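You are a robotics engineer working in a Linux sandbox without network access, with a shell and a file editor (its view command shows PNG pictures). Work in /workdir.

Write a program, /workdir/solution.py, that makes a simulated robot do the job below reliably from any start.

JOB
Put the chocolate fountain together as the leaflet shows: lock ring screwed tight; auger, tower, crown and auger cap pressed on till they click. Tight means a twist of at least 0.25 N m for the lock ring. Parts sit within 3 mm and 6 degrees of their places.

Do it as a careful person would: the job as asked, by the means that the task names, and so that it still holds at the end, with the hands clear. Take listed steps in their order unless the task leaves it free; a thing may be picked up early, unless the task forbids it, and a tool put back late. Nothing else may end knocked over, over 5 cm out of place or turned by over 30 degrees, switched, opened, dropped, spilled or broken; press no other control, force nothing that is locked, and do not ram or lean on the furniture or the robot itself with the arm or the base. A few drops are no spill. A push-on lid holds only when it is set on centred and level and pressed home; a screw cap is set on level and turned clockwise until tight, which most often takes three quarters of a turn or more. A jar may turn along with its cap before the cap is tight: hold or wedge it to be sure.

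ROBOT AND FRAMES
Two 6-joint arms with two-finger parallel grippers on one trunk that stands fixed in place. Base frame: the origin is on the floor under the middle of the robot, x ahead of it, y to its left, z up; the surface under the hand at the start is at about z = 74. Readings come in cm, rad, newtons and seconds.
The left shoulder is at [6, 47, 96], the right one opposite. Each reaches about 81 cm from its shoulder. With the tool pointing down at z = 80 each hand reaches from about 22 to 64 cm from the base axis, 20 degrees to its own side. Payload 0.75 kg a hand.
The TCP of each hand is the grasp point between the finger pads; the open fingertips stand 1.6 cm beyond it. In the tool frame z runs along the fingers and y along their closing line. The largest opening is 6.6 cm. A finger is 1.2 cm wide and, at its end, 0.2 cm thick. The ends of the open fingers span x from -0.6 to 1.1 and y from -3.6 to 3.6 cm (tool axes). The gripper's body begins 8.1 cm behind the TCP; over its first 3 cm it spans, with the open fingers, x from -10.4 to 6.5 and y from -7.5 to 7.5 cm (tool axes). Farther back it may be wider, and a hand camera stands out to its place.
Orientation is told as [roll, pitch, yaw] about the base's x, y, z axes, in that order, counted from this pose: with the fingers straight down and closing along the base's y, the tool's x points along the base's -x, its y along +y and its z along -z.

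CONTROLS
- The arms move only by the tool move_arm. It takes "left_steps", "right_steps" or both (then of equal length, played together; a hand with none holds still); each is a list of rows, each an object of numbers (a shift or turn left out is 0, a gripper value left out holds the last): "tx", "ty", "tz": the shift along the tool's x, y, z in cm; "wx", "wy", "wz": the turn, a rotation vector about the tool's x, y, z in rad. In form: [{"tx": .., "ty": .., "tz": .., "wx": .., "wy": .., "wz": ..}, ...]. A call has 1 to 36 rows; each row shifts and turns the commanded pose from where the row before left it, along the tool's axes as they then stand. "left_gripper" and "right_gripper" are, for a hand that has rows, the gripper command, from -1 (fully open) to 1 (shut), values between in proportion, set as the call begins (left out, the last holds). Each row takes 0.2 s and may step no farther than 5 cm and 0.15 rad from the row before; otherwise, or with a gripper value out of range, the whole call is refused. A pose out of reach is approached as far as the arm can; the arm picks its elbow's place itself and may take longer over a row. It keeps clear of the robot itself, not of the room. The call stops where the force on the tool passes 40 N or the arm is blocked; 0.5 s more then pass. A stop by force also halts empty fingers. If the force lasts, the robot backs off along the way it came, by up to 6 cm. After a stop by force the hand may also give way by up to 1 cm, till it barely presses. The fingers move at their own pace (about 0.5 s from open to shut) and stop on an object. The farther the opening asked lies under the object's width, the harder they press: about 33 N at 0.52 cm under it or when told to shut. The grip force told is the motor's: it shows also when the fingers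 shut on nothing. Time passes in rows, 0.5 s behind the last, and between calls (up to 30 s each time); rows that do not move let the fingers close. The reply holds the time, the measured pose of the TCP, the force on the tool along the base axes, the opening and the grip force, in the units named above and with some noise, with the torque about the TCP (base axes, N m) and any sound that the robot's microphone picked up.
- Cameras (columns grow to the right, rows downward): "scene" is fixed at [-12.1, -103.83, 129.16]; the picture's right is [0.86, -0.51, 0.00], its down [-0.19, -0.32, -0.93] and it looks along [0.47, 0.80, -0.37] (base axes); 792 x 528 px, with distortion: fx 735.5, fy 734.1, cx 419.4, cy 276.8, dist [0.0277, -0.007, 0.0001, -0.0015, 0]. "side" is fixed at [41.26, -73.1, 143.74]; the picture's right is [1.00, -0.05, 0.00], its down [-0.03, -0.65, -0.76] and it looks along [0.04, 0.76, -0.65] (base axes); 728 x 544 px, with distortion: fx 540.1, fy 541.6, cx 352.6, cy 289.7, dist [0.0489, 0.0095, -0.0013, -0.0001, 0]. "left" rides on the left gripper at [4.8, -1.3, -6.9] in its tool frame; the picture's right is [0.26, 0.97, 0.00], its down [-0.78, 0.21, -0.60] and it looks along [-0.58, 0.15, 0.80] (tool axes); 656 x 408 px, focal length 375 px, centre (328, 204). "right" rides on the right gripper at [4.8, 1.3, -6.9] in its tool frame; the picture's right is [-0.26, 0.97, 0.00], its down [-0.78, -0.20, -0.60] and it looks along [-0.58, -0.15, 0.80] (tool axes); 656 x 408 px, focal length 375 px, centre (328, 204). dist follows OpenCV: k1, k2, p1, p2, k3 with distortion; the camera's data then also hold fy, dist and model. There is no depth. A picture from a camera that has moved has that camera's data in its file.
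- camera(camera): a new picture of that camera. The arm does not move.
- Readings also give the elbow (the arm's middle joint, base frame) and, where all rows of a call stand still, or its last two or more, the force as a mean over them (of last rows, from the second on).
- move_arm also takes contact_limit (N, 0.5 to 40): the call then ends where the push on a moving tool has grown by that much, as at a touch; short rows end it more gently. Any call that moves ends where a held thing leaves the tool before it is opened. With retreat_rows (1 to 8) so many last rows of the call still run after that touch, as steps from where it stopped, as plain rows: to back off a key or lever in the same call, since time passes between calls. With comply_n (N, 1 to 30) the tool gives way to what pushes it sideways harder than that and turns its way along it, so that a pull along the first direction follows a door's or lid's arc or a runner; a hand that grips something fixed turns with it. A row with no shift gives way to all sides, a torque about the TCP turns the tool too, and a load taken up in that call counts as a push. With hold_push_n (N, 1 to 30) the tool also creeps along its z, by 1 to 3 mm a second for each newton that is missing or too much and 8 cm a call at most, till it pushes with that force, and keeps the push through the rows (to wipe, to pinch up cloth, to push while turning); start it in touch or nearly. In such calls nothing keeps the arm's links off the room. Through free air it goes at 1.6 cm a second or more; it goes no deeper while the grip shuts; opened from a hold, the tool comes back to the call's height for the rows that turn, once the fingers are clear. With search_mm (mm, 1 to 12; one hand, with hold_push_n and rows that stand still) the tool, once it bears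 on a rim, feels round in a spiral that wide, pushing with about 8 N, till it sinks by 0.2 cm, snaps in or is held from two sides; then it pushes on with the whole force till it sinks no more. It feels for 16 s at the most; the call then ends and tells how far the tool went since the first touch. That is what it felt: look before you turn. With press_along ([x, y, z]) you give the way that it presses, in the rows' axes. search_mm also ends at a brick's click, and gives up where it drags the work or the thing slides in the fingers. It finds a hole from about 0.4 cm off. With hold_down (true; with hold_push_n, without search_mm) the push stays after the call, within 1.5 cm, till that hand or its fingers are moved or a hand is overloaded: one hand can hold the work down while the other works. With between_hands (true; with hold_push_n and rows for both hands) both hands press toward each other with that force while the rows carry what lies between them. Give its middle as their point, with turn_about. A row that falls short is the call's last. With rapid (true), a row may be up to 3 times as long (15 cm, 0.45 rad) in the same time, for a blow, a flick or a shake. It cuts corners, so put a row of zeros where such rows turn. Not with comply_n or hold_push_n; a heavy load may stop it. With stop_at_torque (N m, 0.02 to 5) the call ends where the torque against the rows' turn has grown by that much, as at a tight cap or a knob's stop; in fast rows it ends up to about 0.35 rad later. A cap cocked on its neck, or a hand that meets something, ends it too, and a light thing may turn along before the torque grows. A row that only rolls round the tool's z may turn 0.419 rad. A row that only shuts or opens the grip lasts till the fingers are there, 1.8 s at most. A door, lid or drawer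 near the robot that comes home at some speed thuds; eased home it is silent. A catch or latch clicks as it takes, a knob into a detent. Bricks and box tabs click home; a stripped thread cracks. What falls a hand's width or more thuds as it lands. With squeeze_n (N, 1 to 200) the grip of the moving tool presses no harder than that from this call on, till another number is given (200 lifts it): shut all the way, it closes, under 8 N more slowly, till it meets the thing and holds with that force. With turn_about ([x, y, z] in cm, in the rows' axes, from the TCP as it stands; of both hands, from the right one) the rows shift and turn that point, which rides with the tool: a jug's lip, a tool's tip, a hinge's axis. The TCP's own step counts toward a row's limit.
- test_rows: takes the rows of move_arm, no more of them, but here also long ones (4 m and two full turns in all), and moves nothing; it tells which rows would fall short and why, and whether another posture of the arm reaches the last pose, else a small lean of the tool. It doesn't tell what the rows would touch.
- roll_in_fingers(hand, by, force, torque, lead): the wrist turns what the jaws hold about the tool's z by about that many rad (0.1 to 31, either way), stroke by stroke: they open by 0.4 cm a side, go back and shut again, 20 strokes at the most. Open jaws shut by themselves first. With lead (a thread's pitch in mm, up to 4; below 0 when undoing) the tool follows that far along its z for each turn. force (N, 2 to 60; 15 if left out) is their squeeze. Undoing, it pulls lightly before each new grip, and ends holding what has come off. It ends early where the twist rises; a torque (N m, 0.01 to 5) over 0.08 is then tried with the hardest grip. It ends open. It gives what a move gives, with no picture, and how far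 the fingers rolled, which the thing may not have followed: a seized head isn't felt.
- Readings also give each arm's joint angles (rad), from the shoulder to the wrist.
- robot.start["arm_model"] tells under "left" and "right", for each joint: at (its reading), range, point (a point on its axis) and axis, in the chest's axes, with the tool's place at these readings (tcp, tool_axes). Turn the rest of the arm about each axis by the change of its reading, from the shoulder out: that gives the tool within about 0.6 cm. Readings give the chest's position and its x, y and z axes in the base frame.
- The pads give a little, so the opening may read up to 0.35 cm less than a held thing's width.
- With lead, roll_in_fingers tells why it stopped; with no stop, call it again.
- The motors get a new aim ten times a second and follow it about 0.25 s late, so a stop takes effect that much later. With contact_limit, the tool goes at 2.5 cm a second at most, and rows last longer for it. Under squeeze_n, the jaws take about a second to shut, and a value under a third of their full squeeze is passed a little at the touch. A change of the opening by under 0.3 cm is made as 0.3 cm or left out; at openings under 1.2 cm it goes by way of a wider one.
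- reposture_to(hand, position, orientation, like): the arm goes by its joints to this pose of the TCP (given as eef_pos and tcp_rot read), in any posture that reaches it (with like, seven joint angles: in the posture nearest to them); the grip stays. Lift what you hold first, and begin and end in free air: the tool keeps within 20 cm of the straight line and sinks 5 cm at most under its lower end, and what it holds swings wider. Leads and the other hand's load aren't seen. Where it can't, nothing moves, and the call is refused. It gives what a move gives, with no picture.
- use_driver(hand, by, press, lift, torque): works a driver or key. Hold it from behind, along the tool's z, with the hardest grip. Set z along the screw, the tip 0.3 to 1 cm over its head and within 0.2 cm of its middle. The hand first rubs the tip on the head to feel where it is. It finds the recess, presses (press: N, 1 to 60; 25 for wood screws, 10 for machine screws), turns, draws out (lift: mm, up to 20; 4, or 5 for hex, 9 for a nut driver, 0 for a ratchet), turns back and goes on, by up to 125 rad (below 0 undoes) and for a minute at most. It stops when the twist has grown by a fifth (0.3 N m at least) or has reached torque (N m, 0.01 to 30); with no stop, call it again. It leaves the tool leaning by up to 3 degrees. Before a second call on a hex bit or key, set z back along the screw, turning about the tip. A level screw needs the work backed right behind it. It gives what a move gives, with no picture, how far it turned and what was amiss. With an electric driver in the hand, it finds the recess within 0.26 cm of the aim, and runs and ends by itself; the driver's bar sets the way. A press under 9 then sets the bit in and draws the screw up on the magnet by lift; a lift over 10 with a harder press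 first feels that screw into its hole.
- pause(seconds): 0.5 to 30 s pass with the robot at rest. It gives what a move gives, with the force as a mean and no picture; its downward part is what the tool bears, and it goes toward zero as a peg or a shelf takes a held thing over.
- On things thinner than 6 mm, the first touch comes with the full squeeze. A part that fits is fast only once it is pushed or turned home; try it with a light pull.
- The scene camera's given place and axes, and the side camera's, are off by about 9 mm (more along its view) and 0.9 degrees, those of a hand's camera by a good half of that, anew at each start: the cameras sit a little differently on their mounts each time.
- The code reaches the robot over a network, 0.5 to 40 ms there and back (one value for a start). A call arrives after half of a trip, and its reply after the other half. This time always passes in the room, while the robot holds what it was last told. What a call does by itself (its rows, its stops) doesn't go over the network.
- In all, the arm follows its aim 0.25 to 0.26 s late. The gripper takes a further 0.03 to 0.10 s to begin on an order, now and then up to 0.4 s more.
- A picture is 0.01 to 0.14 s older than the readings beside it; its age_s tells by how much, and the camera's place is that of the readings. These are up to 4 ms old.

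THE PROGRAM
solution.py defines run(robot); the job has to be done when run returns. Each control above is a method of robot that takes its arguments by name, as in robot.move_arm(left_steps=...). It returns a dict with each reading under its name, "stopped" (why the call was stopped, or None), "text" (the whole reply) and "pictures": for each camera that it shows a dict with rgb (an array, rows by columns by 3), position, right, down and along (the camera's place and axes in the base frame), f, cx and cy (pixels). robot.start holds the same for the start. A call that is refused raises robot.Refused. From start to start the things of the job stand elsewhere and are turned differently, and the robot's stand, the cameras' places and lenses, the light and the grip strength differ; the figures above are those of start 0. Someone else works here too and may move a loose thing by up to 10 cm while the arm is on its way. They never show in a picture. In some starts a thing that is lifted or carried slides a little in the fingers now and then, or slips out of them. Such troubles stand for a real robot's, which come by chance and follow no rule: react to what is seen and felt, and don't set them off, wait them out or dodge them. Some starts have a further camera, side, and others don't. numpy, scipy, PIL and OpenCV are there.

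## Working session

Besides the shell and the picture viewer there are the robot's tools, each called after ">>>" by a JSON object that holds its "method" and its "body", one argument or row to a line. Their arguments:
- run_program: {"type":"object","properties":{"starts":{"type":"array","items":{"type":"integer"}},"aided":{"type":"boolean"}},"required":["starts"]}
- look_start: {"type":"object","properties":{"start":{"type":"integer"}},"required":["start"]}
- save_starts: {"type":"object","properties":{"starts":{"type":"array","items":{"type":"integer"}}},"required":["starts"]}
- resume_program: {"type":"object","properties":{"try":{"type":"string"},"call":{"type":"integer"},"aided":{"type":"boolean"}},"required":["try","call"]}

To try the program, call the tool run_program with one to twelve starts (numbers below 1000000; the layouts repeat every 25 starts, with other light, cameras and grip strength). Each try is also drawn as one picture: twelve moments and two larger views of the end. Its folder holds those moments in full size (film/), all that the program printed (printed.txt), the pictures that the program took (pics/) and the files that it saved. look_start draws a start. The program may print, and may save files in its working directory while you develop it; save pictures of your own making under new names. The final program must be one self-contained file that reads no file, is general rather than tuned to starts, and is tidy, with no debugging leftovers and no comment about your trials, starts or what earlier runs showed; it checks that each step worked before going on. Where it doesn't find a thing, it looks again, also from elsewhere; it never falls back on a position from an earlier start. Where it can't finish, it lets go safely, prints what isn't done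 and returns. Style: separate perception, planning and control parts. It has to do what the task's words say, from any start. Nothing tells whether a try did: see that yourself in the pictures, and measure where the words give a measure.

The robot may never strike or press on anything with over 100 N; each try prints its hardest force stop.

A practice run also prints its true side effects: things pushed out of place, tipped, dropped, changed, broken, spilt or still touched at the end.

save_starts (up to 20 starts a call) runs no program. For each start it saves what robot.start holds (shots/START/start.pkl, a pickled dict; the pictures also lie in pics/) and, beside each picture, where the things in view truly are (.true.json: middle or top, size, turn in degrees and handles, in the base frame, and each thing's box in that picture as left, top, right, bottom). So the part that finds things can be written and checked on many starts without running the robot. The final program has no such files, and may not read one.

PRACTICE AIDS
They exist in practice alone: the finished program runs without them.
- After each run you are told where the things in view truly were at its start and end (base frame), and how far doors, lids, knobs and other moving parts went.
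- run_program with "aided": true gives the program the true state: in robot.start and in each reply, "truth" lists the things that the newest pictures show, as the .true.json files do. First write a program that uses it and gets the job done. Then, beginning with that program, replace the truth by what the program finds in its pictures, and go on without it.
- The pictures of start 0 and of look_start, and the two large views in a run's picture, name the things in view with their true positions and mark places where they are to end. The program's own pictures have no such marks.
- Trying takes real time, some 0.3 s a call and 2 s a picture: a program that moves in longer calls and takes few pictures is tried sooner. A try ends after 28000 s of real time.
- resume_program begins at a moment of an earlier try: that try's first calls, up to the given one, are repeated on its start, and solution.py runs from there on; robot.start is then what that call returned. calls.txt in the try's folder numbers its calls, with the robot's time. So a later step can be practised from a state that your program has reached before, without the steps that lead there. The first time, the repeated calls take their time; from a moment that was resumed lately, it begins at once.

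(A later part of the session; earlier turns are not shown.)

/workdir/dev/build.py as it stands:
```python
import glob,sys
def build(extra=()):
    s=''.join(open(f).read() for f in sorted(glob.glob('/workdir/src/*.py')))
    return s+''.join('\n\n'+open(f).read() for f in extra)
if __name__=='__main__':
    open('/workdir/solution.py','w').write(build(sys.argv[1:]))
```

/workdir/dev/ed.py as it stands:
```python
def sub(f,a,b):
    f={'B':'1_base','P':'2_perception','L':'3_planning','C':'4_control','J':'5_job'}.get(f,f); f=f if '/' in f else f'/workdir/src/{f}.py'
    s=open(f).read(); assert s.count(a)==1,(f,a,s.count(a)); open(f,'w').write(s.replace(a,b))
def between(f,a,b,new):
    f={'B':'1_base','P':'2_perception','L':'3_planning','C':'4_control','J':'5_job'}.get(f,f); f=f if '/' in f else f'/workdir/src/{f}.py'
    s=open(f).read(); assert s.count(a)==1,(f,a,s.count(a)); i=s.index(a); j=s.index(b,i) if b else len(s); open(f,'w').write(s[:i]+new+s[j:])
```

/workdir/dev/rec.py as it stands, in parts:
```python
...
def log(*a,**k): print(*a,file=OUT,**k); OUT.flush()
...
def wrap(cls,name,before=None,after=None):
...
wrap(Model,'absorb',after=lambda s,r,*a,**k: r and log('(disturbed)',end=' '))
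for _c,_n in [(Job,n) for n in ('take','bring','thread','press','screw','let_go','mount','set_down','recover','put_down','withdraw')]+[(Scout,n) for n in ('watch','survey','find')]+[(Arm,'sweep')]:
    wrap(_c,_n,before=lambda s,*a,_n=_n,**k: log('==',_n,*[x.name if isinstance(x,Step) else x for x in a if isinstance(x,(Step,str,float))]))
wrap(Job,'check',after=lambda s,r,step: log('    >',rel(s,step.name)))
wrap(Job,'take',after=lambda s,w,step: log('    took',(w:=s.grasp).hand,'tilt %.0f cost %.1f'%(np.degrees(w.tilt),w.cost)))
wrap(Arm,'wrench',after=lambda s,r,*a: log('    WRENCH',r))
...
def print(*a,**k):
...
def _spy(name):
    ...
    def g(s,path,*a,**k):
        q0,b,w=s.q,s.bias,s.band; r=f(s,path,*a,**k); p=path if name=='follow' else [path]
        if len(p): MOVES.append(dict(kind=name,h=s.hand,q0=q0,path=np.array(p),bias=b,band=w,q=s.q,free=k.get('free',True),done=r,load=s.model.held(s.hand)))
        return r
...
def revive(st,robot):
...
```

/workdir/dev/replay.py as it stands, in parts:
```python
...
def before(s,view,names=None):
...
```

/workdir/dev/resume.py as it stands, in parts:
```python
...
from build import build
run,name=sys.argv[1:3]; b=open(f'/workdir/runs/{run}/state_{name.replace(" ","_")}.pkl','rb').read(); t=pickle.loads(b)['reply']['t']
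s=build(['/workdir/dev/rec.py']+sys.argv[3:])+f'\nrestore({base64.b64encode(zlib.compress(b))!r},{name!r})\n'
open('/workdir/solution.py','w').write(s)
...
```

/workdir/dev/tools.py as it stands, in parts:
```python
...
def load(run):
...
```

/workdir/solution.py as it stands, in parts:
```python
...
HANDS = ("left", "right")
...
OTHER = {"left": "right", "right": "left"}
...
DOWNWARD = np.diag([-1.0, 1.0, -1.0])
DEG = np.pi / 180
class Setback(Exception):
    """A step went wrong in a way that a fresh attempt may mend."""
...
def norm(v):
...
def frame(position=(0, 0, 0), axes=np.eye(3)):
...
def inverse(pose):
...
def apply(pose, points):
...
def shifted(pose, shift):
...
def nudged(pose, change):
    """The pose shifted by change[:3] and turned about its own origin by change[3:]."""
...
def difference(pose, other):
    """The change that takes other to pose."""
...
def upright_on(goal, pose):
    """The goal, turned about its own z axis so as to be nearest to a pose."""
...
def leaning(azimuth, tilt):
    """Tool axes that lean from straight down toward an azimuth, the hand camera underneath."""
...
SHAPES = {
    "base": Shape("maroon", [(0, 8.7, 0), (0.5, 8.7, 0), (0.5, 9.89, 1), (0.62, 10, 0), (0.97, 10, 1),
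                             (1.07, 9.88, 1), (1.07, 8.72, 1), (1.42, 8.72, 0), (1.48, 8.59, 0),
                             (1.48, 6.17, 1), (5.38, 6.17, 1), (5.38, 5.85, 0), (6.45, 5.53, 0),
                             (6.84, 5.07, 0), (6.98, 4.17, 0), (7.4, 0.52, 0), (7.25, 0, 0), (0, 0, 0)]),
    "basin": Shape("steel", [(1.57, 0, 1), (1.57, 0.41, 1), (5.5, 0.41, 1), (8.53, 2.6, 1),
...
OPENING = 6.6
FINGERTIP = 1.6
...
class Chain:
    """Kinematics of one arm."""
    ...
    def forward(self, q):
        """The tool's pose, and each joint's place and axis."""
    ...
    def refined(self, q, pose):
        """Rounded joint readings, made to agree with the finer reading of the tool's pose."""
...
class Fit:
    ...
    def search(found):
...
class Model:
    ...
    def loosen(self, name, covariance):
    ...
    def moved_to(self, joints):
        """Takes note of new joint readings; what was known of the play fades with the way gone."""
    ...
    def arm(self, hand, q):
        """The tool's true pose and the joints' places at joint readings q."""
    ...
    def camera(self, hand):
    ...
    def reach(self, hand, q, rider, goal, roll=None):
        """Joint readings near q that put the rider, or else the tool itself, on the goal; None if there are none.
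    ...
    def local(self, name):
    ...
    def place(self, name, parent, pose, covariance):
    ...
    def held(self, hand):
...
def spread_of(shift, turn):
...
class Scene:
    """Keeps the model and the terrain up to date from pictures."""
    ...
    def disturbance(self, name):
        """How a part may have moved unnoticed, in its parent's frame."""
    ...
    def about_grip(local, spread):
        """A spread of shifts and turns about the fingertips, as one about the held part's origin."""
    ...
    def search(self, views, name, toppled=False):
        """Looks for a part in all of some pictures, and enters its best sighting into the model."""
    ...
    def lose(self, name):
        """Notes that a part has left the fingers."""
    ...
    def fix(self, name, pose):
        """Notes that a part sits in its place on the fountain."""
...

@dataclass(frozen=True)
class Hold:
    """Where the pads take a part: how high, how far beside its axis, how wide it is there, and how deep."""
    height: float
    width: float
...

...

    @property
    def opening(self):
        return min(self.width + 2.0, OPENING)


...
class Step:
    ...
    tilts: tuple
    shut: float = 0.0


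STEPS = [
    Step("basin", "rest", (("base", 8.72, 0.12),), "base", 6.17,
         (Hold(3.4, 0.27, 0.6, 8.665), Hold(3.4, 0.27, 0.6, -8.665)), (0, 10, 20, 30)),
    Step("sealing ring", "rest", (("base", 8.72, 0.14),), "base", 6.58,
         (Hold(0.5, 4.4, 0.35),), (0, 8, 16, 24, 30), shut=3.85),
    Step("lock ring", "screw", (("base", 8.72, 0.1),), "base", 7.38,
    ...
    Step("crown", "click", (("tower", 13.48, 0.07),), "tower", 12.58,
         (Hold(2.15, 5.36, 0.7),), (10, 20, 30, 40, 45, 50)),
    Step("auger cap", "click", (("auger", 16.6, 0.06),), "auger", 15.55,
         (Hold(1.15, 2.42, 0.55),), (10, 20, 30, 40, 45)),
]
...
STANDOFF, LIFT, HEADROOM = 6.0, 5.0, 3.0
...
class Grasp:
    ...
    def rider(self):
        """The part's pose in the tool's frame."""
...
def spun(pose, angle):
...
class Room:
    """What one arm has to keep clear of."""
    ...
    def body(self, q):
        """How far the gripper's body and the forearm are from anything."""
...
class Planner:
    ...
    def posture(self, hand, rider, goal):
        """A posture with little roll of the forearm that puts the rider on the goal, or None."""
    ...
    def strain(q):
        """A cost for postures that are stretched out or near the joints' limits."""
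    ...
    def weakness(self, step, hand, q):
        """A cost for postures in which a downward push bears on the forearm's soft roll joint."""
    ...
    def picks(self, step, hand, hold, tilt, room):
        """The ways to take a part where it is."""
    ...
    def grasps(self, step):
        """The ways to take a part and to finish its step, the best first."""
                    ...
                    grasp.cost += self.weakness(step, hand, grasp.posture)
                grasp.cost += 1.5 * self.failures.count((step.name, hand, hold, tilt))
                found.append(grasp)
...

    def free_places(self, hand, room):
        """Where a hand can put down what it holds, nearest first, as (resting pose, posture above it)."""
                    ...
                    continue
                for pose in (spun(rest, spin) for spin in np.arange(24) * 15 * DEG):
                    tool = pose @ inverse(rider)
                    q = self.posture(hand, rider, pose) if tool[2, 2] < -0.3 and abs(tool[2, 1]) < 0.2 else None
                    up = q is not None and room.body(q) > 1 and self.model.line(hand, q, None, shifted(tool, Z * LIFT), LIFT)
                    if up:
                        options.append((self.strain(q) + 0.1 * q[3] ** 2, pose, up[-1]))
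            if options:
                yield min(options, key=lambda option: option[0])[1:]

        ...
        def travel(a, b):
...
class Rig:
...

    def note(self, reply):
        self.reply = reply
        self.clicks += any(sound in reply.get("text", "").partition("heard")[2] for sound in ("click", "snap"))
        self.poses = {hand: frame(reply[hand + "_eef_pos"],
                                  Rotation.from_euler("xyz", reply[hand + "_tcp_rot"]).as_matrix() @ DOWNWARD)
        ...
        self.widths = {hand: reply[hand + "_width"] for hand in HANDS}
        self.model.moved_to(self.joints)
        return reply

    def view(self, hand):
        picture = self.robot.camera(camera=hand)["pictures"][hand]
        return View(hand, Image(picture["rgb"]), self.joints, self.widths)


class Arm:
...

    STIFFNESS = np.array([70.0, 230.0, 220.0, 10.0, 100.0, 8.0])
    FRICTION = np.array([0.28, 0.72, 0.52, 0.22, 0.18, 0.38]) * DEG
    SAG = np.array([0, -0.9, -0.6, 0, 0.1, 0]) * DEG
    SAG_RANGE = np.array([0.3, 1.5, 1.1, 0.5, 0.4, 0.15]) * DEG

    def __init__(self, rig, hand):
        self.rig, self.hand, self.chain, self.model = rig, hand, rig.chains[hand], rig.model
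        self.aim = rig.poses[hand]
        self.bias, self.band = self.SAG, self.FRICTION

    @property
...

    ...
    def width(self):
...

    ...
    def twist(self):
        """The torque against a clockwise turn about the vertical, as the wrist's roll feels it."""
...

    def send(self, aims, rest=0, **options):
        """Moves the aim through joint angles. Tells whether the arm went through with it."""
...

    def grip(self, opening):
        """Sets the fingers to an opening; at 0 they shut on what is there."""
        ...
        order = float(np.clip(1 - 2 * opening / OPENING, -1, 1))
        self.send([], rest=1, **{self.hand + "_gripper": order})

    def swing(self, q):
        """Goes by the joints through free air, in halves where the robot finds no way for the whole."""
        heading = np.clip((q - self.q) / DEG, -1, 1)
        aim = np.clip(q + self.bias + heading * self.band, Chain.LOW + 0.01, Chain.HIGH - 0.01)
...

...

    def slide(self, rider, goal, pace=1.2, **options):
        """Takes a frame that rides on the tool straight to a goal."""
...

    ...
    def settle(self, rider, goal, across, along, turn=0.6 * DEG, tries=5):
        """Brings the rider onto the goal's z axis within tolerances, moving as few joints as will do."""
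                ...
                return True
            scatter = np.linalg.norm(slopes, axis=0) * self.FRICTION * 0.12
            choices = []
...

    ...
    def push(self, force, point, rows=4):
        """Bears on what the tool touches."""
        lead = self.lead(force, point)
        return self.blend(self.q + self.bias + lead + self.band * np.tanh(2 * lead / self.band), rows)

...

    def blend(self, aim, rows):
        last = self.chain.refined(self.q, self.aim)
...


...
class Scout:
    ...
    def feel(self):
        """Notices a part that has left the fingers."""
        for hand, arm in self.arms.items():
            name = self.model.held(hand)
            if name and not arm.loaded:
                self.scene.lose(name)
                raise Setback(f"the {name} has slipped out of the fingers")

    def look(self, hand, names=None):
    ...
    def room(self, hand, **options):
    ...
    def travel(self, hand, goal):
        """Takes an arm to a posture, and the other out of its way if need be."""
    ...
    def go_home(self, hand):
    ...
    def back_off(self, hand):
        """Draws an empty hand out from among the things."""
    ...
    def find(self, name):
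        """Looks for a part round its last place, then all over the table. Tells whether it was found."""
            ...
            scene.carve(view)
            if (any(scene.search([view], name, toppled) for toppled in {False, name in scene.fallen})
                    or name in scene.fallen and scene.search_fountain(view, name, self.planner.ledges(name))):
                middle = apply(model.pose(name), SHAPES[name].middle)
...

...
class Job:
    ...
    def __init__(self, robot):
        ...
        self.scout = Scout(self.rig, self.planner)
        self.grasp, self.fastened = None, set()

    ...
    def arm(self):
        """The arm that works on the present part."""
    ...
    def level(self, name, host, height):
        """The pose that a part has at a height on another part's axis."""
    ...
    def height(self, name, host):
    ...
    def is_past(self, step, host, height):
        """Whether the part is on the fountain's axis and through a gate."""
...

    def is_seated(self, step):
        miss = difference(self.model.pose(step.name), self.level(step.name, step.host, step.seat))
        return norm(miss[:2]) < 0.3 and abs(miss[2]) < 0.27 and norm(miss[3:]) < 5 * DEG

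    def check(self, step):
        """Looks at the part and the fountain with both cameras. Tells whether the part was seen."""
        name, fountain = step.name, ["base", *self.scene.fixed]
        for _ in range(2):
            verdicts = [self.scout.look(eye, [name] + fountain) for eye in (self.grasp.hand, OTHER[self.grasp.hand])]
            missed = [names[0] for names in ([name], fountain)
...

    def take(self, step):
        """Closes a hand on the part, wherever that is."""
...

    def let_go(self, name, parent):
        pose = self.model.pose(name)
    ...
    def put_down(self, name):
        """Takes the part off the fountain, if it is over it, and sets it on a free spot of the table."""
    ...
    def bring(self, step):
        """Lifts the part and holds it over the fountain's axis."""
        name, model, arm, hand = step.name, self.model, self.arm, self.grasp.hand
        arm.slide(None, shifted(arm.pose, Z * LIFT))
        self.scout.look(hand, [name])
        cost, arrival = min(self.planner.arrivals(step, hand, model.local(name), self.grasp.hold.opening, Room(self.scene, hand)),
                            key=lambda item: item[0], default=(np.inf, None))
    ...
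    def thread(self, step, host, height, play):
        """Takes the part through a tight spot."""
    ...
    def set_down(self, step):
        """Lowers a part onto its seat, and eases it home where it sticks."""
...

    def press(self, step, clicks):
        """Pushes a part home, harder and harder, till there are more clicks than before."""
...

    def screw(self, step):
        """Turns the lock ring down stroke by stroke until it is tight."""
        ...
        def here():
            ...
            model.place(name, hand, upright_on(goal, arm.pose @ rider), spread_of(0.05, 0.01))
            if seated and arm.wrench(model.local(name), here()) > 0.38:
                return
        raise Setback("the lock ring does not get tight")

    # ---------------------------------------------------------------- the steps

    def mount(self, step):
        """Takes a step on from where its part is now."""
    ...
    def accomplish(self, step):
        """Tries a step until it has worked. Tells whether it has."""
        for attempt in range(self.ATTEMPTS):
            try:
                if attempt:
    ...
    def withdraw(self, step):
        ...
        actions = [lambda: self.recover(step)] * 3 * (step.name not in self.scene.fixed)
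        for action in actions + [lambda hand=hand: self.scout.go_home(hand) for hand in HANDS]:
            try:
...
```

```bash
cd /workdir/dev; python - <<'E'
from ed import *
# ---- control
between('C','    STIFFNESS = ','    @property\n    def q(self)','''    STIFFNESS = np.array([70.0, 230.0, 220.0, 10.0, 100.0, 8.0])
    FRICTION = np.array([0.23, 0.15, 0.26, 0.17, 0.13, 0.38]) * DEG
    DROOP = np.array([(0, 0, 0), (0.89, 0.58, 0.27), (0, 0.58, 0.2), (0, 0, 0.5), (0, 0, 0.6), (0, 0, 0)]) * DEG / 30
    SCATTER = np.array([0.04, 0.08, 0.08, 0.04, 0.04, 0.05]) * DEG

    def __init__(self, rig, hand):
        self.rig, self.hand, self.chain, self.model = rig, hand, rig.chains[hand], rig.model
        self.aim, self.trim, self.dropped = rig.poses[hand], np.zeros(6), False

''')
between('C','    @property\n    def loaded','    @property\n    def twist','''    def holds(self, width):
        """Whether the fingers press on something of a width."""
        return not self.dropped and self.width > width - 0.55 and self.rig.reply[self.hand + "_finger_force"] > 0.5

''')
between('C','    def send(self','    def grip(self','''    def aim_for(self, q, heading=0.0, lead=0.0):
        """The aim that brings the joints to q from one side, against their sag and friction, with some lead."""
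        pose, places, axes = self.chain.forward(q)
        links = np.diff([places[0], places[2], places[4], pose[:3, 3]], axis=0)
        sag = (self.DROOP * (axes @ np.cross(links, Z).T)).sum(1)
        friction = self.FRICTION + 0.5 * abs(sag)
        return q + sag + self.trim + lead + friction * (np.tanh(2 * lead / friction) if heading is None else heading)

    def learn(self, miss, heading):
        """Trims the sag, which grows with a load, by how far the joints have missed their goal in free air."""
        self.trim = np.clip(0.95 * self.trim + 0.15 * miss * abs(heading) * [0, 1, 1, 0, 0, 0], -0.3 * DEG, 0.3 * DEG)

    def went_through(self, reply):
        """Takes a reply in, and tells whether the arm has followed its aim to the end."""
        self.rig.note(reply)
        self.dropped |= "left the tool" in reply["text"]
        if reply["stopped"] or "as far as the arm can" in reply["text"]:
            self.aim = self.rig.poses[self.hand]
            return False
        return True

    def send(self, aims, rest=0, **options):
        """Moves the aim through joint angles. Tells whether the arm went through with it."""
        rows = []
        for pose in (self.chain.forward(aim)[0] for aim in aims):
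            change = difference(pose, self.aim)
            count = int(max(norm(change[:3]) / 4.5, norm(change[3:]) / 0.14)) + 1
            for _ in range(count):
                row = np.r_[change[:3] @ self.aim[:3, :3], change[3:] @ self.aim[:3, :3]] / count
                rows.append(dict(zip(("tx", "ty", "tz", "wx", "wy", "wz"), row.tolist())))
                self.aim = nudged(self.aim, change / count)
        rows += [{}] * rest
        return all(self.went_through(self.rig.robot.move_arm(**{self.hand + "_steps": rows[first:first + 36]}, **options))
                   for first in range(0, len(rows), 36))

''')
sub('C','''        self.send([], rest=1, **{self.hand + "_gripper": order})
''','''        self.send([], rest=1, **{self.hand + "_gripper": order})
        self.dropped = False
''')
between('C','        heading = np.clip((q - self.q) / DEG','    def slide(self','''        aim = np.clip(self.aim_for(q, np.clip((q - self.q) / DEG, -1, 1)), Chain.LOW + 0.01, Chain.HIGH - 0.01)
        pose = self.chain.forward(aim)[0]
        angles = Rotation.from_matrix(pose[:3, :3] @ DOWNWARD).as_euler("xyz")
        try:
            reply = self.rig.robot.reposture_to(hand=self.hand, position=pose[:3, 3].tolist(),
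                                                orientation=angles.tolist(), like=np.insert(aim, 2, 0).tolist())
        except self.rig.robot.Refused:
            return abs(q - self.q).max() > 15 * DEG and self.swing((self.q + q) / 2) and self.swing(q)
        self.aim = pose
        return self.went_through(reply)

    def follow(self, path, free=True, lead=0.0, **options):
        """Moves through joint angles, leading each joint that has to move by its friction."""
        headings = np.diff([self.q, *path], axis=0)
        headings = np.sign(headings) * (abs(headings) > 1e-6)
        done = self.send([self.aim_for(q, heading, lead) for q, heading in zip(path, headings)], **options)
        if done and free and path:
            self.learn(path[-1] - self.q, headings[-1])
        return done

''')
sub('C',"np.linalg.norm(slopes, axis=0) * self.FRICTION * 0.12","np.linalg.norm(slopes, axis=0) * self.SCATTER")
between('C','        lead = self.lead(force, point)\n','    def blend(self','''        return self.blend(self.aim_for(self.q, None, self.lead(force, point)), rows)

    def wrench(self, rider, goal):
        """Twists what the fingers hold clockwise while bearing down, so that the base stays. Gives the most twist."""
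        start, lead, most = self.q, self.lead(-10 * Z, rider[:3, 3]), 0.0
        self.push(-10 * Z, rider[:3, 3])
        for angle in np.arange(2, 13, 2) * DEG:
            q = self.model.reach(self.hand, start, rider, spun(goal, -angle))
            if q is None or most > 0.6 or not self.send([self.aim_for(q, None, lead)]):
                break
            most = max(most, self.twist)
        self.blend(self.aim_for(self.q) + (self.chain.refined(self.q, self.aim) - self.q) * [0, 0, 0, 0, 0, 0.5], 3)
        return most

    def relax(self):
        """Takes the aim back to where the arm is, so that it bears on nothing."""
        return self.blend(self.aim_for(self.q), 3)

''')
sub('C','''    def note(self, reply):
        self.reply = reply
        self.clicks += any(sound in reply.get("text", "").partition("heard")[2] for sound in ("click", "snap"))
''','''    def listen(self, reply):
        self.clicks += any(sound in reply.get("text", "").partition("heard")[2] for sound in ("click", "snap"))
        return reply

    def note(self, reply):
        self.reply = self.listen(reply)
''')
sub('C',"        self.model.moved_to(self.joints)\n        return reply\n","        self.model.moved_to(self.joints)\n")
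sub('C','self.robot.camera(camera=hand)["pictures"]','self.listen(self.robot.camera(camera=hand))["pictures"]')
# ---- planning
sub('L','''@dataclass(frozen=True)
class Step:''','''class Prod(Hold):
    """Where the fingertips, a width apart, bear on a part from above."""

    def tool(self, tilt):
        return frame([self.depth * tilt, 0, self.height], leaning(0, tilt)) @ frame([-0.8, 0, -FINGERTIP])

    @property
    def opening(self):
        return self.width


@dataclass(frozen=True)
class Step:''')
sub('L',"    shut: float = 0.0\n","    shut: float = 0.0\n    prod: Prod = None\n")
sub('L',"(Hold(2.15, 5.36, 0.7),), (10, 20, 30, 40, 45, 50)),","(Hold(2.15, 5.36, 0.7),), (10, 20, 30, 40, 45, 50), prod=Prod(1.52, 2.9, 0.6)),")
sub('L',"(Hold(1.15, 2.42, 0.55),), (10, 20, 30, 40, 45)),","(Hold(1.15, 2.42, 0.55),), (10, 20, 30, 40, 45), prod=Prod(1.8, 0.7, 0.0)),")
sub('L',"12.58","12.55"); sub('L',"15.55","15.6")
sub('L','''    def free_places(self''','''    def prods(self, step):
        """The ways to bear on a part from above, the best first."""
        found = [grasp for hand in HANDS for room in [Room(self.scene, hand, without=[step.name, "auger", "tower"])]
                 for tilt in np.radians((12, 20, 28, 36)) for grasp in self.picks(step, hand, step.prod, tilt, room)]
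        for grasp in found:
            grasp.cost += self.weakness(step, grasp.hand, grasp.posture) + 3 * grasp.tilt ** 2 + self.blame(step, grasp)
        return sorted((grasp for grasp in found if grasp.cost < np.inf), key=lambda grasp: grasp.cost)

    def blame(self, step, grasp):
        """A cost for grasps that have failed before."""
        return 1.5 * sum((name, other.hand, other.hold, other.tilt) == (step.name, grasp.hand, grasp.hold, grasp.tilt)
                         for name, other in self.failures)

    def free_places(self''')
sub('L',"grasp.cost += 1.5 * self.failures.count((step.name, hand, hold, tilt))","grasp.cost += self.blame(step, grasp)")
between('L','''                for pose in (spun(rest, spin) for spin''','''            if options:''','''                for pose in (spun(rest, spin) for spin in np.arange(24) * 15 * DEG):
                    tool = pose @ inverse(rider)
                    if tool[2, 2] > -0.3 or abs(tool[2, 1]) > 0.25:
                        continue
                    down, up = (self.posture(hand, rider, shifted(pose, Z * height)) for height in (0.8, LIFT))
                    if down is not None and up is not None and room.body(down) > 0.3 and abs(up - down).max() < 0.6:
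                        options.append((self.strain(down) + self.strain(up) + 0.1 * down[3] ** 2, pose, up))
''')
# ---- job
sub('J','''            if name and not arm.loaded:
''','''            if name and not arm.holds(next(step.grip for step in STEPS if step.name == name)):
''')
sub('L','''    prod: Prod = None
''','''    prod: Prod = None

    @property
    def grip(self):
        """The least width of the part between the pads."""
        return self.shut or min(hold.width for hold in self.holds)
''')
sub('J',"self.grasp, self.fastened = None, set()","self.grasp, self.tight, self.clicks = None, False, 0")
between('J','    def is_seated(self','    def check(self','''    def is_seated(self, step):
        pose, seat = self.model.pose(step.name), self.level(step.name, step.host, step.seat)
        miss = apply(pose, SHAPES[step.name].middle) - apply(seat, SHAPES[step.name].middle)
        return norm(miss[:2]) < 0.3 and abs(miss[2]) < 0.27 and pose[:3, 2] @ seat[:3, 2] > np.cos(5 * DEG)

    def is_fast(self, step):
        return {"rest": True, "screw": self.tight, "click": self.rig.clicks > self.clicks}[step.finish]

''')
between('J','    def take(self','    def let_go(self','''    def reach_for(self, step, grasps, short=0.0):
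        """Brings the open fingers to the part by the best of some grasps, or short of it by a height."""
        name, scout, doubts = step.name, self.scout, set(self.scene.doubtful)
        if not grasps:
            self.scene.doubtful.add(name)
            raise Setback(f"the {name} is out of reach")
        self.grasp = grasp = grasps[0]
        scout.go_home(OTHER[grasp.hand])
        self.arm.grip(OPENING if short else grasp.hold.opening)
        scout.travel(grasp.hand, grasp.approach)
        for gap in (2.5, 0, None):
            if not scout.look(grasp.hand).get(name) and gap is not None:
                self.scene.doubtful.add(name)
            if self.scene.doubtful - doubts:
                raise Setback(f"the {min(self.scene.doubtful - doubts)} is not where it was")
            goal = shifted(spun(self.model.pose(name), grasp.spin), short * Z)
            if gap == 0:
                self.arm.grip(grasp.hold.opening)
            if gap is not None:
                self.arm.slide(grasp.rider, shifted(goal, -gap * (goal @ inverse(grasp.rider))[:3, 2]))
        self.arm.settle(grasp.rider, goal, 0.12, 0.1 + short / 3, 1.2 * DEG, 4)

    def take(self, step):
        """Closes a hand on the part, wherever that is."""
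        name, model = step.name, self.model
        self.reach_for(step, self.planner.grasps(step))
        self.arm.grip(step.shut)
        if not self.arm.holds(step.grip) or self.arm.width > self.grasp.hold.width + 0.6:
            self.scene.doubtful.add(name)
            self.planner.failures.append((name, self.grasp))
            raise Setback(f"the fingers have missed the {name}")
        pose = upright_on(model.pose(name), self.arm.pose @ self.grasp.rider)
        model.place(name, self.grasp.hand, pose,
                    Scene.about_grip(inverse(self.arm.pose) @ pose, spread_of((0.15, 0.1, 0.15), (0.03, 0.05, 0.03))))

''')
sub('J','''        arm.slide(None, shifted(arm.pose, Z * LIFT))
        self.scout.look(hand, [name])
''','''        self.clicks, start = self.rig.clicks, arm.pose
        arm.slide(None, shifted(start, Z * LIFT))
        for _ in range(3):
            if self.scout.look(hand, [name]).get(name) is not False:
                break
            model.loosen(name, 3 * self.scene.disturbance(name))
        else:
            arm.slide(None, start, free=False)
            self.let_go(name, None)
            self.scene.lose(name)
            raise Setback(f"the {name} is not seen between the fingers")
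''')
between('J','    def press(self','    def screw(self','''    def press(self, step, point):
        """Bears on a point of the tool, harder and harder, till the part clicks."""
        for force in (6, 11, 16, 20, 24, 28, 32, 36):
            if self.is_fast(step) or not self.arm.push(-Z * force, point):
                break
            self.scout.feel()
        self.arm.relax()

    def press_in_grip(self, step):
        name, model = step.name, self.model
        if not self.is_fast(step):
            self.arm.slide(model.local(name), self.level(name, step.host, step.seat), pace=0.3, free=False)
        self.press(step, apply(model.local(name), Z * self.grasp.hold.height))
        self.check(step)

    def press_from_above(self, step):
        """Pushes a part home with the fingertips, where it might slip through a grip."""
        self.reach_for(step, self.planner.prods(step), short=0.5)
        grasp = self.grasp
        self.arm.slide(grasp.rider, shifted(spun(self.model.pose(step.name), grasp.spin), -0.25 * Z), pace=0.3, free=False)
        self.press(step, np.array([0.8, 0, FINGERTIP]))
        self.scout.back_off(grasp.hand)
        self.arm.grip(OPENING)

''')
sub('J','''            if seated and arm.wrench(model.local(name), here()) > 0.38:
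                return
        raise Setback("the lock ring does not get tight")
''','''            self.tight = seated and arm.wrench(model.local(name), here()) > 0.38
            if self.tight:
                return
''')
between('J','    def mount(self','        for hand, arm in self.arms.items():\n            if arm.width','''    def put_on(self, step):
        """Takes the part through its gates, and on into its seat if the same grip will do."""
        name, was_on = step.name, self.is_past(step, *step.gates[-1][:2])
        self.take(step)
        if not self.is_past(step, *step.gates[0][:2]):
            self.bring(step)
        for gate in step.gates:
            if not self.is_past(step, *gate[:2]):
                self.thread(step, *gate)
        if step.finish == "rest":
            self.set_down(step)
        elif step.finish == "click" and not step.prod:
            self.press_in_grip(step)
        elif step.finish == "screw" and was_on:
            self.screw(step)
        self.let_go(name, "base")

    def mount(self, step):
        """Takes a step on from where its part is now, and checks the outcome."""
        name, scene = step.name, self.scene
        for other in [name, "base", *scene.doubtful]:
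            if other not in self.model.parents or other in scene.doubtful:
                if not self.scout.find(other) and other in (name, "base"):
                    raise Setback(f"the {other} is nowhere to be seen")
        if not self.is_past(step, *step.gates[-1][:2]) and (step.prod or step.finish == "screw"):
            self.put_on(step)
            self.check(step)
        if not (self.is_seated(step) and self.is_fast(step)):
            if step.prod and self.is_past(step, *step.gates[-1][:2]):
                self.press_from_above(step)
            else:
                self.put_on(step)
            if not self.check(step):
                scene.doubtful.add(name)
                raise Setback(f"the {name} is not to be seen on the fountain")
        if not (self.is_seated(step) and self.is_fast(step)):
            self.planner.failures.append((name, self.grasp))
            raise Setback(f"the {name} is not home")
        scene.fix(name, self.level(name, step.host, step.seat))

    def recover(self, step):
        """Gets the hands free after a setback."""
        name, scout = step.name, self.scout
        if self.model.parents.get(name) in HANDS and not self.arm.holds(step.grip):
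            self.scene.lose(name)
        if self.model.parents.get(name) in HANDS:
            self.arm.relax()
            self.planner.failures.append((name, self.grasp))
            if self.is_past(step, *step.gates[-1][:2]):
                return self.let_go(name, "base")
            return self.put_down(name)
''')
sub('J','''        """Tries a step until it has worked. Tells whether it has."""
''','''        """Tries a step until it has worked. Tells whether it has."""
        self.clicks = self.rig.clicks
''')
sub('J','''            if (any(scene.search([view], name, toppled) for toppled in {False, name in scene.fallen})
                    or name in scene.fallen and''','''            aloft = name in scene.fallen or model.parents.get(name) == "base"
            if (any(scene.search([view], name, toppled) for toppled in {False, name in scene.fallen})
                    or aloft and''')
sub('J',"self.scout.go_home(hand) for hand in HANDS]:","self.scout.go_home(hand) for hand in HANDS if not self.model.held(hand)]:")
R='/workdir/dev/rec.py'
sub(R,"'thread','press',","'thread','press','press_from_above',")
sub(R,"wrap(Job,'take',after=lambda s,w,step:","wrap(Job,'reach_for',after=lambda s,w,*a,**k:")
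sub(R,"q0,b,w=s.q,s.bias,s.band;","q0,b,w=s.q,s.trim,0;")
E
cat > sum.sh <<'E'
#!/bin/bash
# sum.sh RUN...: the outline of runs
for r in "$@"; do echo "--- $r"; grep -E "^\*\*|WRENCH|took|== (sweep|find|put_down)|stopped|thud|crack|Error|snap|== press " /workdir/runs/$r/log.txt | grep -v "stopped.*torque" | sed 's/^ *//; s/\*\* //' | awk '
/^took/{t=t" "substr($2,1,1)$4"/"$6; next} /sweep/{t=t"S"; next} /^== press/{next} /WRENCH/{t=t" W"substr($2,1,4); next}
/heard: snap/{for(i=1;i<=NF;i++) if($i~/^F\(/) t=t" snap("$(i+2); next}
/^FIXED/{printf "%s%s:%s | ", $2, ($3=="cap"?"cap":""), t; t=""; next} {print "\n   " substr($0,1,120)}'; echo; done
E
python build.py rec.py; python -c "import ast;ast.parse(open('../solution.py').read())"; ./sum.sh 023_start2; cat > off.py <<'E'
"""offline job from a saved state"""
import sys,io,pickle,types
from build import build
mod=types.ModuleType('sol'); sys.modules['sol']=mod; G=mod.__dict__; G.update(OFFLINE=1,sys=sys)
exec(compile(build(['/workdir/dev/rec.py']),'sol','exec'),G)
globals().update({k:v for k,v in G.items() if not k.startswith('__')})
def job_at(run,name):
    st=pickle.load(open(f'/workdir/runs/{run}/state_{name.replace(" ","_")}.pkl','rb')); st['job']={}; st['arms']={h:{} for h in HANDS}
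    return revive(st,types.SimpleNamespace())
S={s.name:s for s in STEPS}
E
python - <<'E'
from off import *
for k in (1,2,3,4):
  for n in ('crown','auger cap')[:1+(k>1)]:
    j=job_at(f'023_start{k}',n); s=S[n]; t=time.time()
    g=j.planner.grasps(s)[0]; j.model.moved_to({**j.model.joints,g.hand:g.approach}); j.model.place(n,g.hand,j.model.tool(g.hand)@g.rider,np.eye(6)*1e-4)
    fp=next(j.planner.free_places(g.hand,Room(j.scene,g.hand)),None)
    j.model.place(n,'base',j.level(n,s.host,s.seat+.15),np.eye(6)*1e-4)
    print(k,n,fp and fp[0][:3,3],[(g.hand[0],round(np.degrees(g.tilt)),round(g.cost,1)) for g in j.planner.prods(s)[:3]],time.time()-t)
E
```

```text
--- 023_start2
basin: l10/0.0 | sealing: l16/0.0S | lock: l16/0.1 l16/2.9 W0.68 | auger: l90/0.0 snap(19) | tower: r65/0.2 snap(19) | large: r55/0.5 | 
   #459 t=501.8 repo r0 (53.00 -13.76 91.49) F(1 -0 1) T0.10 w 0.0 25.9 stopped (right hand): the held thing left the tool;

   SAID medium tier: the medium tier has slipped out of the fingers

   == find medium tier

   SAID medium tier: the medium tier is not where it was

   == find medium tier
medium: r50/0.2 r50/0.2 | small: r50/0.6 | crown: l30/0.0S snap(20) | augercap: l40/0.0S snap(19) | 
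   SAID The fountain is put together.

1 crown [ 46.00 -18.00  74.00] [('l', 12, np.float64(0.1)), ('l', 12, np.float64(0.2)), ('l', 12, np.float64(0.2))] 2.049700975418091
** SAID 1 crown [ 46.00 -18.00  74.00] [('l', 12, np.float64(0.1)), ('l', 12, np.float64(0.2)), ('l', 12, np.float64(0.2))] 2.049700975418091
2 crown [38.00 18.00 74.00] [('l', 20, np.float64(0.7)), ('l', 28, np.float64(0.7)), ('l', 28, np.float64(1.0))] 1.8913583755493164
** SAID 2 crown [38.00 18.00 74.00] [('l', 20, np.float64(0.7)), ('l', 28, np.float64(0.7)), ('l', 28, np.float64(1.0))] 1.8913583755493164
2 auger cap [42.00 26.00 74.00] [('l', 28, np.float64(0.7)), ('l', 28, np.float64(0.9)), ('l', 28, np.float64(1.0))] 1.1664586067199707
** SAID 2 auger cap [42.00 26.00 74.00] [('l', 28, np.float64(0.7)), ('l', 28, np.float64(0.9)), ('l', 28, np.float64(1.0))] 1.1664586067199707
3 crown [ 54.00 -26.00  74.00] [('l', 12, np.float64(0.2)), ('l', 12, np.float64(0.2)), ('l', 12, np.float64(0.3))] 0.6374590396881104
** SAID 3 crown [ 54.00 -26.00  74.00] [('l', 12, np.float64(0.2)), ('l', 12, np.float64(0.2)), ('l', 12, np.float64(0.3))] 0.6374590396881104
3 auger cap [46.00 38.00 74.00] [('l', 20, np.float64(0.4)), ('l', 20, np.float64(0.5)), ('l', 20, np.float64(0.5))] 1.6254920959472656
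** SAID 3 auger cap [46.00 38.00 74.00] [('l', 20, np.float64(0.4)), ('l', 20, np.float64(0.5)), ('l', 20, np.float64(0.5))] 1.6254920959472656
4 crown [ 38.00 -30.00  74.00] [('l', 12, np.float64(0.1)), ('l', 12, np.float64(0.2)), ('l', 12, np.float64(0.2))] 1.8891539573669434
** SAID 4 crown [ 38.00 -30.00  74.00] [('l', 12, np.float64(0.1)), ('l', 12, np.float64(0.2)), ('l', 12, np.float64(0.2))] 1.8891539573669434
4 auger cap [46.00 26.00 74.00] [('l', 12, np.float64(0.1)), ('l', 12, np.float64(0.2)), ('l', 12, np.float64(0.2))] 1.9261908531188965
** SAID 4 auger cap [46.00 26.00 74.00] [('l', 12, np.float64(0.1)), ('l', 12, np.float64(0.2)), ('l', 12, np.float64(0.2))] 1.9261908531188965
```

>>> {"method": "run_program", "body": {
  "starts": [1,5,6,7,8],
  "aided": true
}}

```text
start 1: the program ran to its end; ended at 643 s after 608 calls; force stops 0; side effects: none; picture: runs/024_start1/film.png
truly, at the start (base frame, cm): fountain base middle [34.7, 3.9, 79.0], turned -29.0 degrees; fountain basin middle [36.3, 26.0, 76.0], turned 172.0 degrees; sealing ring middle [62.3, 9.8, 74.4], turned 117.0 degrees; large tier middle [33.8, -17.9, 75.8], turned 97.0 degrees; medium tier middle [58.3, -13.4, 75.5], turned 66.0 degrees; small tier middle [39.9, -36.0, 75.3], turned 72.0 degrees; lock ring middle [72.8, 30.7, 74.7], turned 33.0 degrees; auger middle [51.5, 33.3, 82.8], turned 93.0 degrees; fountain tower middle [49.5, -22.1, 76.2], turned 157.0 degrees; fountain crown middle [51.6, 1.3, 75.3], turned -87.0 degrees; auger cap middle [59.9, 42.9, 74.9], turned -64.0 degrees; auger block middle [51.5, 33.3, 74.9], turned -87.0 degrees
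truly, at the end (base frame, cm): fountain base middle [34.7, 3.7, 79.0], turned -27.0 degrees; fountain basin middle [34.7, 3.8, 82.2], turned 154.0 degrees; sealing ring middle [34.7, 3.7, 81.0], turned 94.0 degrees; large tier middle [34.8, 3.7, 86.5], turned 75.0 degrees; medium tier middle [34.7, 3.8, 90.2], turned 95.0 degrees; small tier middle [34.8, 3.8, 93.7], turned 134.0 degrees; lock ring middle [34.7, 3.7, 82.1], turned -2.0 degrees; auger middle [34.7, 3.7, 90.9], turned 47.0 degrees; fountain tower middle [34.7, 3.7, 89.6], turned 165.0 degrees; fountain crown middle [34.7, 3.7, 96.7], turned -118.0 degrees; auger cap middle [34.7, 3.7, 99.1], turned -111.0 degrees; basket slat middle [43.5, -45.7, 76.4], turned 0.0 degrees; basket slat middle [43.5, -48.9, 76.4], turned 0.0 degrees; basket slat middle [43.5, -52.1, 76.4], turned 0.0 degrees; slat block middle [43.5, -50.5, 74.9], turned -90.0 degrees; basket slat middle [43.5, -55.3, 76.4], turned 0.0 degrees
The fountain is put together.

start 5: the program ran to its end; ended at 803 s after 748 calls; force stops 1, the hardest at 45 N; side effects: none; picture: runs/024_start5/film.png
truly, at the start (base frame, cm): fountain base middle [38.4, 12.5, 79.0], turned 105.0 degrees; fountain basin middle [36.8, 37.6, 76.0], turned 99.0 degrees; sealing ring middle [48.9, 58.2, 74.4], turned 177.0 degrees; large tier middle [37.0, -8.2, 75.8], turned 97.0 degrees; medium tier middle [60.1, -13.6, 75.5], turned -48.0 degrees; small tier middle [32.2, -31.9, 75.3], turned -102.0 degrees; lock ring middle [31.0, 53.0, 74.7], turned -132.0 degrees; auger middle [52.5, 39.9, 82.8], turned 53.0 degrees; fountain tower middle [54.5, -33.7, 76.2], turned 3.0 degrees; fountain crown middle [34.7, -21.5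, 75.3], turned -105.0 degrees; auger cap middle [50.5, 51.1, 74.9], turned 17.0 degrees; auger block middle [52.5, 39.9, 74.9], turned -127.0 degrees; fountain leaflet middle [73.9, 20.8, 87.3], turned -81.0 degrees
truly, at the end (base frame, cm): fountain base middle [38.9, 12.1, 79.0], turned 100.0 degrees; fountain basin middle [38.8, 12.0, 82.2], turned 58.0 degrees; sealing ring middle [39.0, 12.0, 81.0], turned 121.0 degrees; large tier middle [38.9, 12.1, 86.5], turned 111.0 degrees; medium tier middle [38.9, 12.1, 90.2], turned -17.0 degrees; small tier middle [38.9, 12.1, 93.7], turned 49.0 degrees; lock ring middle [38.9, 12.1, 82.1], turned 176.0 degrees; auger middle [38.9, 12.1, 90.9], turned -18.0 degrees; fountain tower middle [38.9, 12.1, 89.6], turned -120.0 degrees; fountain crown middle [38.9, 12.1, 96.7], turned -107.0 degrees; auger cap middle [38.9, 12.1, 99.1], turned -20.0 degrees; basket slat middle [43.5, -40.7, 76.4], turned 0.0 degrees; basket slat middle [43.5, -43.9, 76.4], turned 0.0 degrees; basket slat middle [43.5, -47.1, 76.4], turned 0.0 degrees; basket slat middle [43.5, -50.3, 76.4], turned 0.0 degrees; slat block middle [43.5, -45.5, 74.9], turned -90.0 degrees
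auger: the auger is not where it should be
auger: the auger has slipped out of the fingers
auger: the auger is not home
auger: the auger is not where it was
auger cap: the auger cap is not home
The fountain is put together.

start 6: the program ran to its end; ended at 717 s after 624 calls; force stops 1, the hardest at 40 N; side effects: none; picture: runs/024_start6/film.png
truly, at the start (base frame, cm): fountain base middle [47.0, 7.0, 79.0], turned -136.0 degrees; fountain basin middle [36.9, 31.9, 76.0], turned 83.0 degrees; sealing ring middle [71.8, 35.3, 74.4], turned -30.0 degrees; large tier middle [30.8, -19.3, 75.8], turned 10.0 degrees; medium tier middle [58.1, -12.6, 75.5], turned -3.0 degrees; small tier middle [31.9, -35.5, 75.3], turned 80.0 degrees; lock ring middle [52.5, 23.9, 74.7], turned -146.0 degrees; auger middle [52.8, 45.7, 82.8], turned 80.0 degrees; fountain tower middle [49.1, -33.0, 76.2], turned 28.0 degrees; fountain crown middle [62.8, -26.1, 75.3], turned 66.0 degrees; auger cap middle [61.7, 35.2, 74.9], turned 45.0 degrees; auger block middle [52.8, 45.7, 74.9], turned -100.0 degrees
truly, at the end (base frame, cm): fountain base middle [47.2, 6.8, 79.0], turned -137.0 degrees; fountain basin middle [47.1, 6.8, 82.2], turned 67.0 degrees; sealing ring middle [47.2, 6.8, 81.0], turned -56.0 degrees; large tier middle [30.8, -19.3, 75.8], turned 10.0 degrees; medium tier middle [58.1, -12.6, 75.5], turned -3.0 degrees; small tier middle [31.9, -35.5, 75.3], turned 80.0 degrees; lock ring middle [47.2, 6.8, 82.1], turned -154.0 degrees; auger middle [43.5, 33.6, 74.9], turned -107.0 degrees; fountain tower middle [49.1, -33.0, 76.2], turned 28.0 degrees; fountain crown middle [62.8, -26.1, 75.3], turned 66.0 degrees; auger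 cap middle [61.7, 35.2, 74.9], turned 45.0 degrees; basket slat middle [43.5, -45.7, 76.4], turned 0.0 degrees; basket slat middle [43.5, -48.9, 76.4], turned 0.0 degrees; basket slat middle [43.5, -52.1, 76.4], turned 0.0 degrees; slat block middle [43.5, -50.5, 74.9], turned -90.0 degrees; basket slat middle [43.5, -55.3, 76.4], turned 0.0 degrees
auger: the auger is not where it should be
auger: the auger is nowhere to be seen
auger: the auger is nowhere to be seen
auger: the auger is nowhere to be seen
auger: the auger is nowhere to be seen
auger: the auger is nowhere to be seen
auger: the auger is nowhere to be seen
Not put on: auger, tower, large tier, medium tier, small tier, crown, auger cap

start 7: the program ran to its end; ended at 407 s after 330 calls; force stops 0; side effects: none; picture: runs/024_start7/film.png
truly, at the start (base frame, cm): fountain base middle [42.2, 5.5, 79.0], turned 175.0 degrees; fountain basin middle [37.9, 26.1, 76.0], turned 92.0 degrees; sealing ring middle [56.7, 9.6, 74.4], turned -48.0 degrees; large tier middle [36.4, -17.0, 75.8], turned 62.0 degrees; medium tier middle [54.3, -15.0, 75.5], turned -18.0 degrees; small tier middle [68.7, -25.0, 75.3], turned 151.0 degrees; lock ring middle [35.3, 41.1, 74.7], turned -176.0 degrees; auger middle [46.9, 45.0, 82.8], turned 64.0 degrees; fountain tower middle [39.8, -38.6, 76.2], turned 7.0 degrees; fountain crown middle [56.4, -0.2, 75.3], turned -61.0 degrees; auger cap middle [59.9, 40.4, 74.9], turned -166.0 degrees; auger block middle [46.9, 45.0, 74.9], turned -116.0 degrees; basket slat middle [43.5, -45.7, 76.4], turned 0.0 degrees; basket slat middle [43.5, -48.9, 76.4], turned 0.0 degrees
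truly, at the end (base frame, cm): fountain base middle [42.1, 5.6, 79.0], turned 175.0 degrees; fountain basin middle [42.1, 5.6, 82.2], turned 69.0 degrees; sealing ring middle [42.1, 5.5, 81.0], turned -12.0 degrees; large tier middle [36.4, -17.0, 75.8], turned 62.0 degrees; medium tier middle [54.3, -15.0, 75.5], turned -18.0 degrees; small tier middle [68.7, -25.0, 75.3], turned 151.0 degrees; lock ring middle [42.1, 5.6, 82.1], turned 133.0 degrees; auger middle [42.1, 5.6, 90.9], turned 13.0 degrees; fountain tower middle [39.8, -38.6, 76.2], turned 7.0 degrees; fountain crown middle [56.4, -0.2, 75.3], turned -61.0 degrees; auger cap middle [59.9, 40.4, 74.9], turned -166.0 degrees; basket slat middle [43.5, -45.7, 76.4], turned 0.0 degrees; basket slat middle [43.5, -48.9, 76.4], turned 0.0 degrees; basket slat middle [43.5, -52.1, 76.4], turned 0.0 degrees; slat block middle [43.5, -50.5, 74.9], turned -90.0 degrees; basket slat middle [43.5, -55.3, 76.4], turned 0.0 degrees
tower: the tower is out of reach
tower: the tower is out of reach
tower: the tower is out of reach
tower: the tower is out of reach
tower: the tower is out of reach
tower: the tower is out of reach
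tower: the tower is out of reach
Not put on: tower, large tier, medium tier, small tier, crown, auger cap

start 8: the program ran to its end; ended at 449 s after 398 calls; force stops 0; side effects: none; picture: runs/024_start8/film.png
truly, at the start (base frame, cm): fountain base middle [52.5, 6.1, 79.0], turned 165.0 degrees; fountain basin middle [35.7, 43.6, 76.0], turned 105.0 degrees; sealing ring middle [32.7, 0.6, 74.4], turned 149.0 degrees; large tier middle [36.9, -13.6, 75.8], turned 177.0 degrees; medium tier middle [54.4, -13.8, 75.5], turned 35.0 degrees; small tier middle [32.8, -30.6, 75.3], turned -126.0 degrees; lock ring middle [38.0, 9.9, 74.7], turned 28.0 degrees; auger middle [51.0, 40.6, 82.8], turned 88.0 degrees; fountain tower middle [65.4, -32.3, 76.2], turned -47.0 degrees; fountain crown middle [49.3, -27.0, 75.3], turned -134.0 degrees; auger cap middle [55.8, 26.1, 74.9], turned -54.0 degrees; auger block middle [51.0, 40.6, 74.9], turned -92.0 degrees; basket slat middle [43.5, -45.7, 76.4], turned 0.0 degrees; basket slat middle [43.5, -48.9, 76.4], turned 0.0 degrees
truly, at the end (base frame, cm): fountain base middle [51.3, 6.1, 79.0], turned 133.0 degrees; fountain basin middle [51.2, 6.1, 82.2], turned 33.0 degrees; sealing ring middle [51.3, 6.1, 81.0], turned 142.0 degrees; large tier middle [36.9, -13.6, 75.8], turned 177.0 degrees; medium tier middle [54.4, -13.8, 75.5], turned 35.0 degrees; small tier middle [32.8, -30.6, 75.3], turned -126.0 degrees; lock ring middle [51.3, 6.1, 82.1], turned -24.0 degrees; auger middle [51.3, 6.1, 90.9], turned 60.0 degrees; fountain tower middle [65.4, -32.3, 76.2], turned -47.0 degrees; fountain crown middle [49.3, -27.0, 75.3], turned -134.0 degrees; auger cap middle [55.8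, 26.1, 74.9], turned -54.0 degrees; basket slat middle [43.5, -45.7, 76.4], turned 0.0 degrees; basket slat middle [43.5, -48.9, 76.4], turned 0.0 degrees; basket slat middle [43.5, -52.1, 76.4], turned 0.0 degrees; slat block middle [43.5, -50.5, 74.9], turned -90.0 degrees; basket slat middle [43.5, -55.3, 76.4], turned 0.0 degrees
lock ring: the lock ring is not home
tower: the tower is out of reach
tower: the tower is out of reach
tower: the tower is out of reach
tower: the tower is out of reach
tower: the tower is out of reach
tower: the tower is out of reach
tower: the tower is out of reach
Not put on: tower, large tier, medium tier, small tier, crown, auger cap
```

```bash
cd /workdir; sed -i 's/{print "\\n   " substr($0,1,120)}/{printf "\\n   %s ", substr($0,1,120)}/' dev/sum.sh; dev/sum.sh 024_start{1,5,6,7,8}
```

```text
--- 024_start1
basin: l10/0.0 | sealing: l30/3.3 | lock: l35/3.3 l8/1.2 W0.61 | auger: l60/0.0S snap(18) | tower: r90/0.3 snap(26) | large: r55/0.3 | medium: r50/0.0 | small: r45/0.1 | crown: r45/0.7 l12/0.1 snap(22) | augercap: l10/0.0 l12/0.1 snap(22) | 
   SAID The fountain is put together. 
--- 024_start5
basin: l30/0.0 | sealing: l16/0.0 | lock: l0/0.0 l0/1.2 W0.60 | 
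   #270 t=337.5 move l4 (38.73 14.52 98.14) F(-0 0 1) T-0.05 w 1.22 32.6 stopped in row 4 (left hand): the force on the too 
   SAID auger: the auger is not where it should be 
   == put_down auger 
   #323 t=394.6 move l4 (37.60 15.75 92.93) F(0 0 -2) T0.02 w 0.0 25.6 stopped in row 4 (left hand): the held thing left th 
   SAID auger: the auger has slipped out of the fingers 
   == find auger 
   SAID auger: the auger is not home 
   SAID auger: the auger is not where it was 
   == find auger auger: l75/0.0 l90/0.9 l60/0.0 snap(23) | tower: r90/0.3S snap(18) | large: r55/0.4 | medium: r50/0.0 | small: r40/2.1 | crown: r45/0.2S l12/0.1 snap(22) | 
   SAID auger cap: the auger cap is not home augercap: l20/0.0 l12/0.1 snap(22) l20/0.4 | 
   SAID The fountain is put together. 
--- 024_start6
basin: l0/0.0 | sealing: l24/1.7SSS | lock: l16/0.0 l8/1.8 W0.71 | 
   #331 t=412.8 move l4 (46.08 6.44 99.91) F(-1 -1 -0) T0.09 w 0.67 33.2 stopped in row 4 (left hand): the force on the too 
   #336 t=417.1 move l5 (43.12 9.94 105.49) F(6 -5 0) T-0.06 w 2.77 0.1 heard: thud 
   SAID auger: the auger is not where it should be 
   == find auger 
   SAID auger: the auger is nowhere to be seen 
   == find auger 
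   SAID auger: the auger is nowhere to be seen 
   == find auger 
   SAID auger: the auger is nowhere to be seen 
   == find auger 
   SAID auger: the auger is nowhere to be seen 
   == find auger 
   SAID auger: the auger is nowhere to be seen 
   == find auger 
   SAID auger: the auger is nowhere to be seen 
   SAID Not put on: auger, tower, large tier, medium tier, small tier, crown, auger cap 
--- 024_start7
basin: l10/0.0 | sealing: l30/6.0 | lock: l8/0.0 l0/1.2 W0.68 | auger: l75/0.0 snap(14) | 
   SAID tower: the tower is out of reach 
   == find tower 
   SAID tower: the tower is out of reach 
   == find tower 
   SAID tower: the tower is out of reach 
   == find tower 
   SAID tower: the tower is out of reach 
   == find tower 
   SAID tower: the tower is out of reach 
   == find tower 
   SAID tower: the tower is out of reach 
   == find tower 
   SAID tower: the tower is out of reach 
   SAID Not put on: tower, large tier, medium tier, small tier, crown, auger cap 
--- 024_start8
basin: l10/0.0 | sealing: l16/0.0 | 
   #261 t=307.1 move l1 (51.67 6.13 84.72) F(-1 0 1) T0.23 w 3.52 33.2 stopped in row 1 (left hand): the held thing left th 
   SAID lock ring: the lock ring is not home lock: l24/0.0 l30/3.1 W0.0 W0.47 l24/3.5 W0.71 | auger: l90/0.0 snap(24) | 
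   SAID tower: the tower is out of reach 
   == find tower 
   SAID tower: the tower is out of reach 
   == find tower 
   SAID tower: the tower is out of reach 
   == find tower 
   SAID tower: the tower is out of reach 
   == find tower 
   SAID tower: the tower is out of reach 
   == find tower 
   SAID tower: the tower is out of reach 
   == find tower 
   SAID tower: the tower is out of reach 
   SAID Not put on: tower, large tier, medium tier, small tier, crown, auger cap 
```

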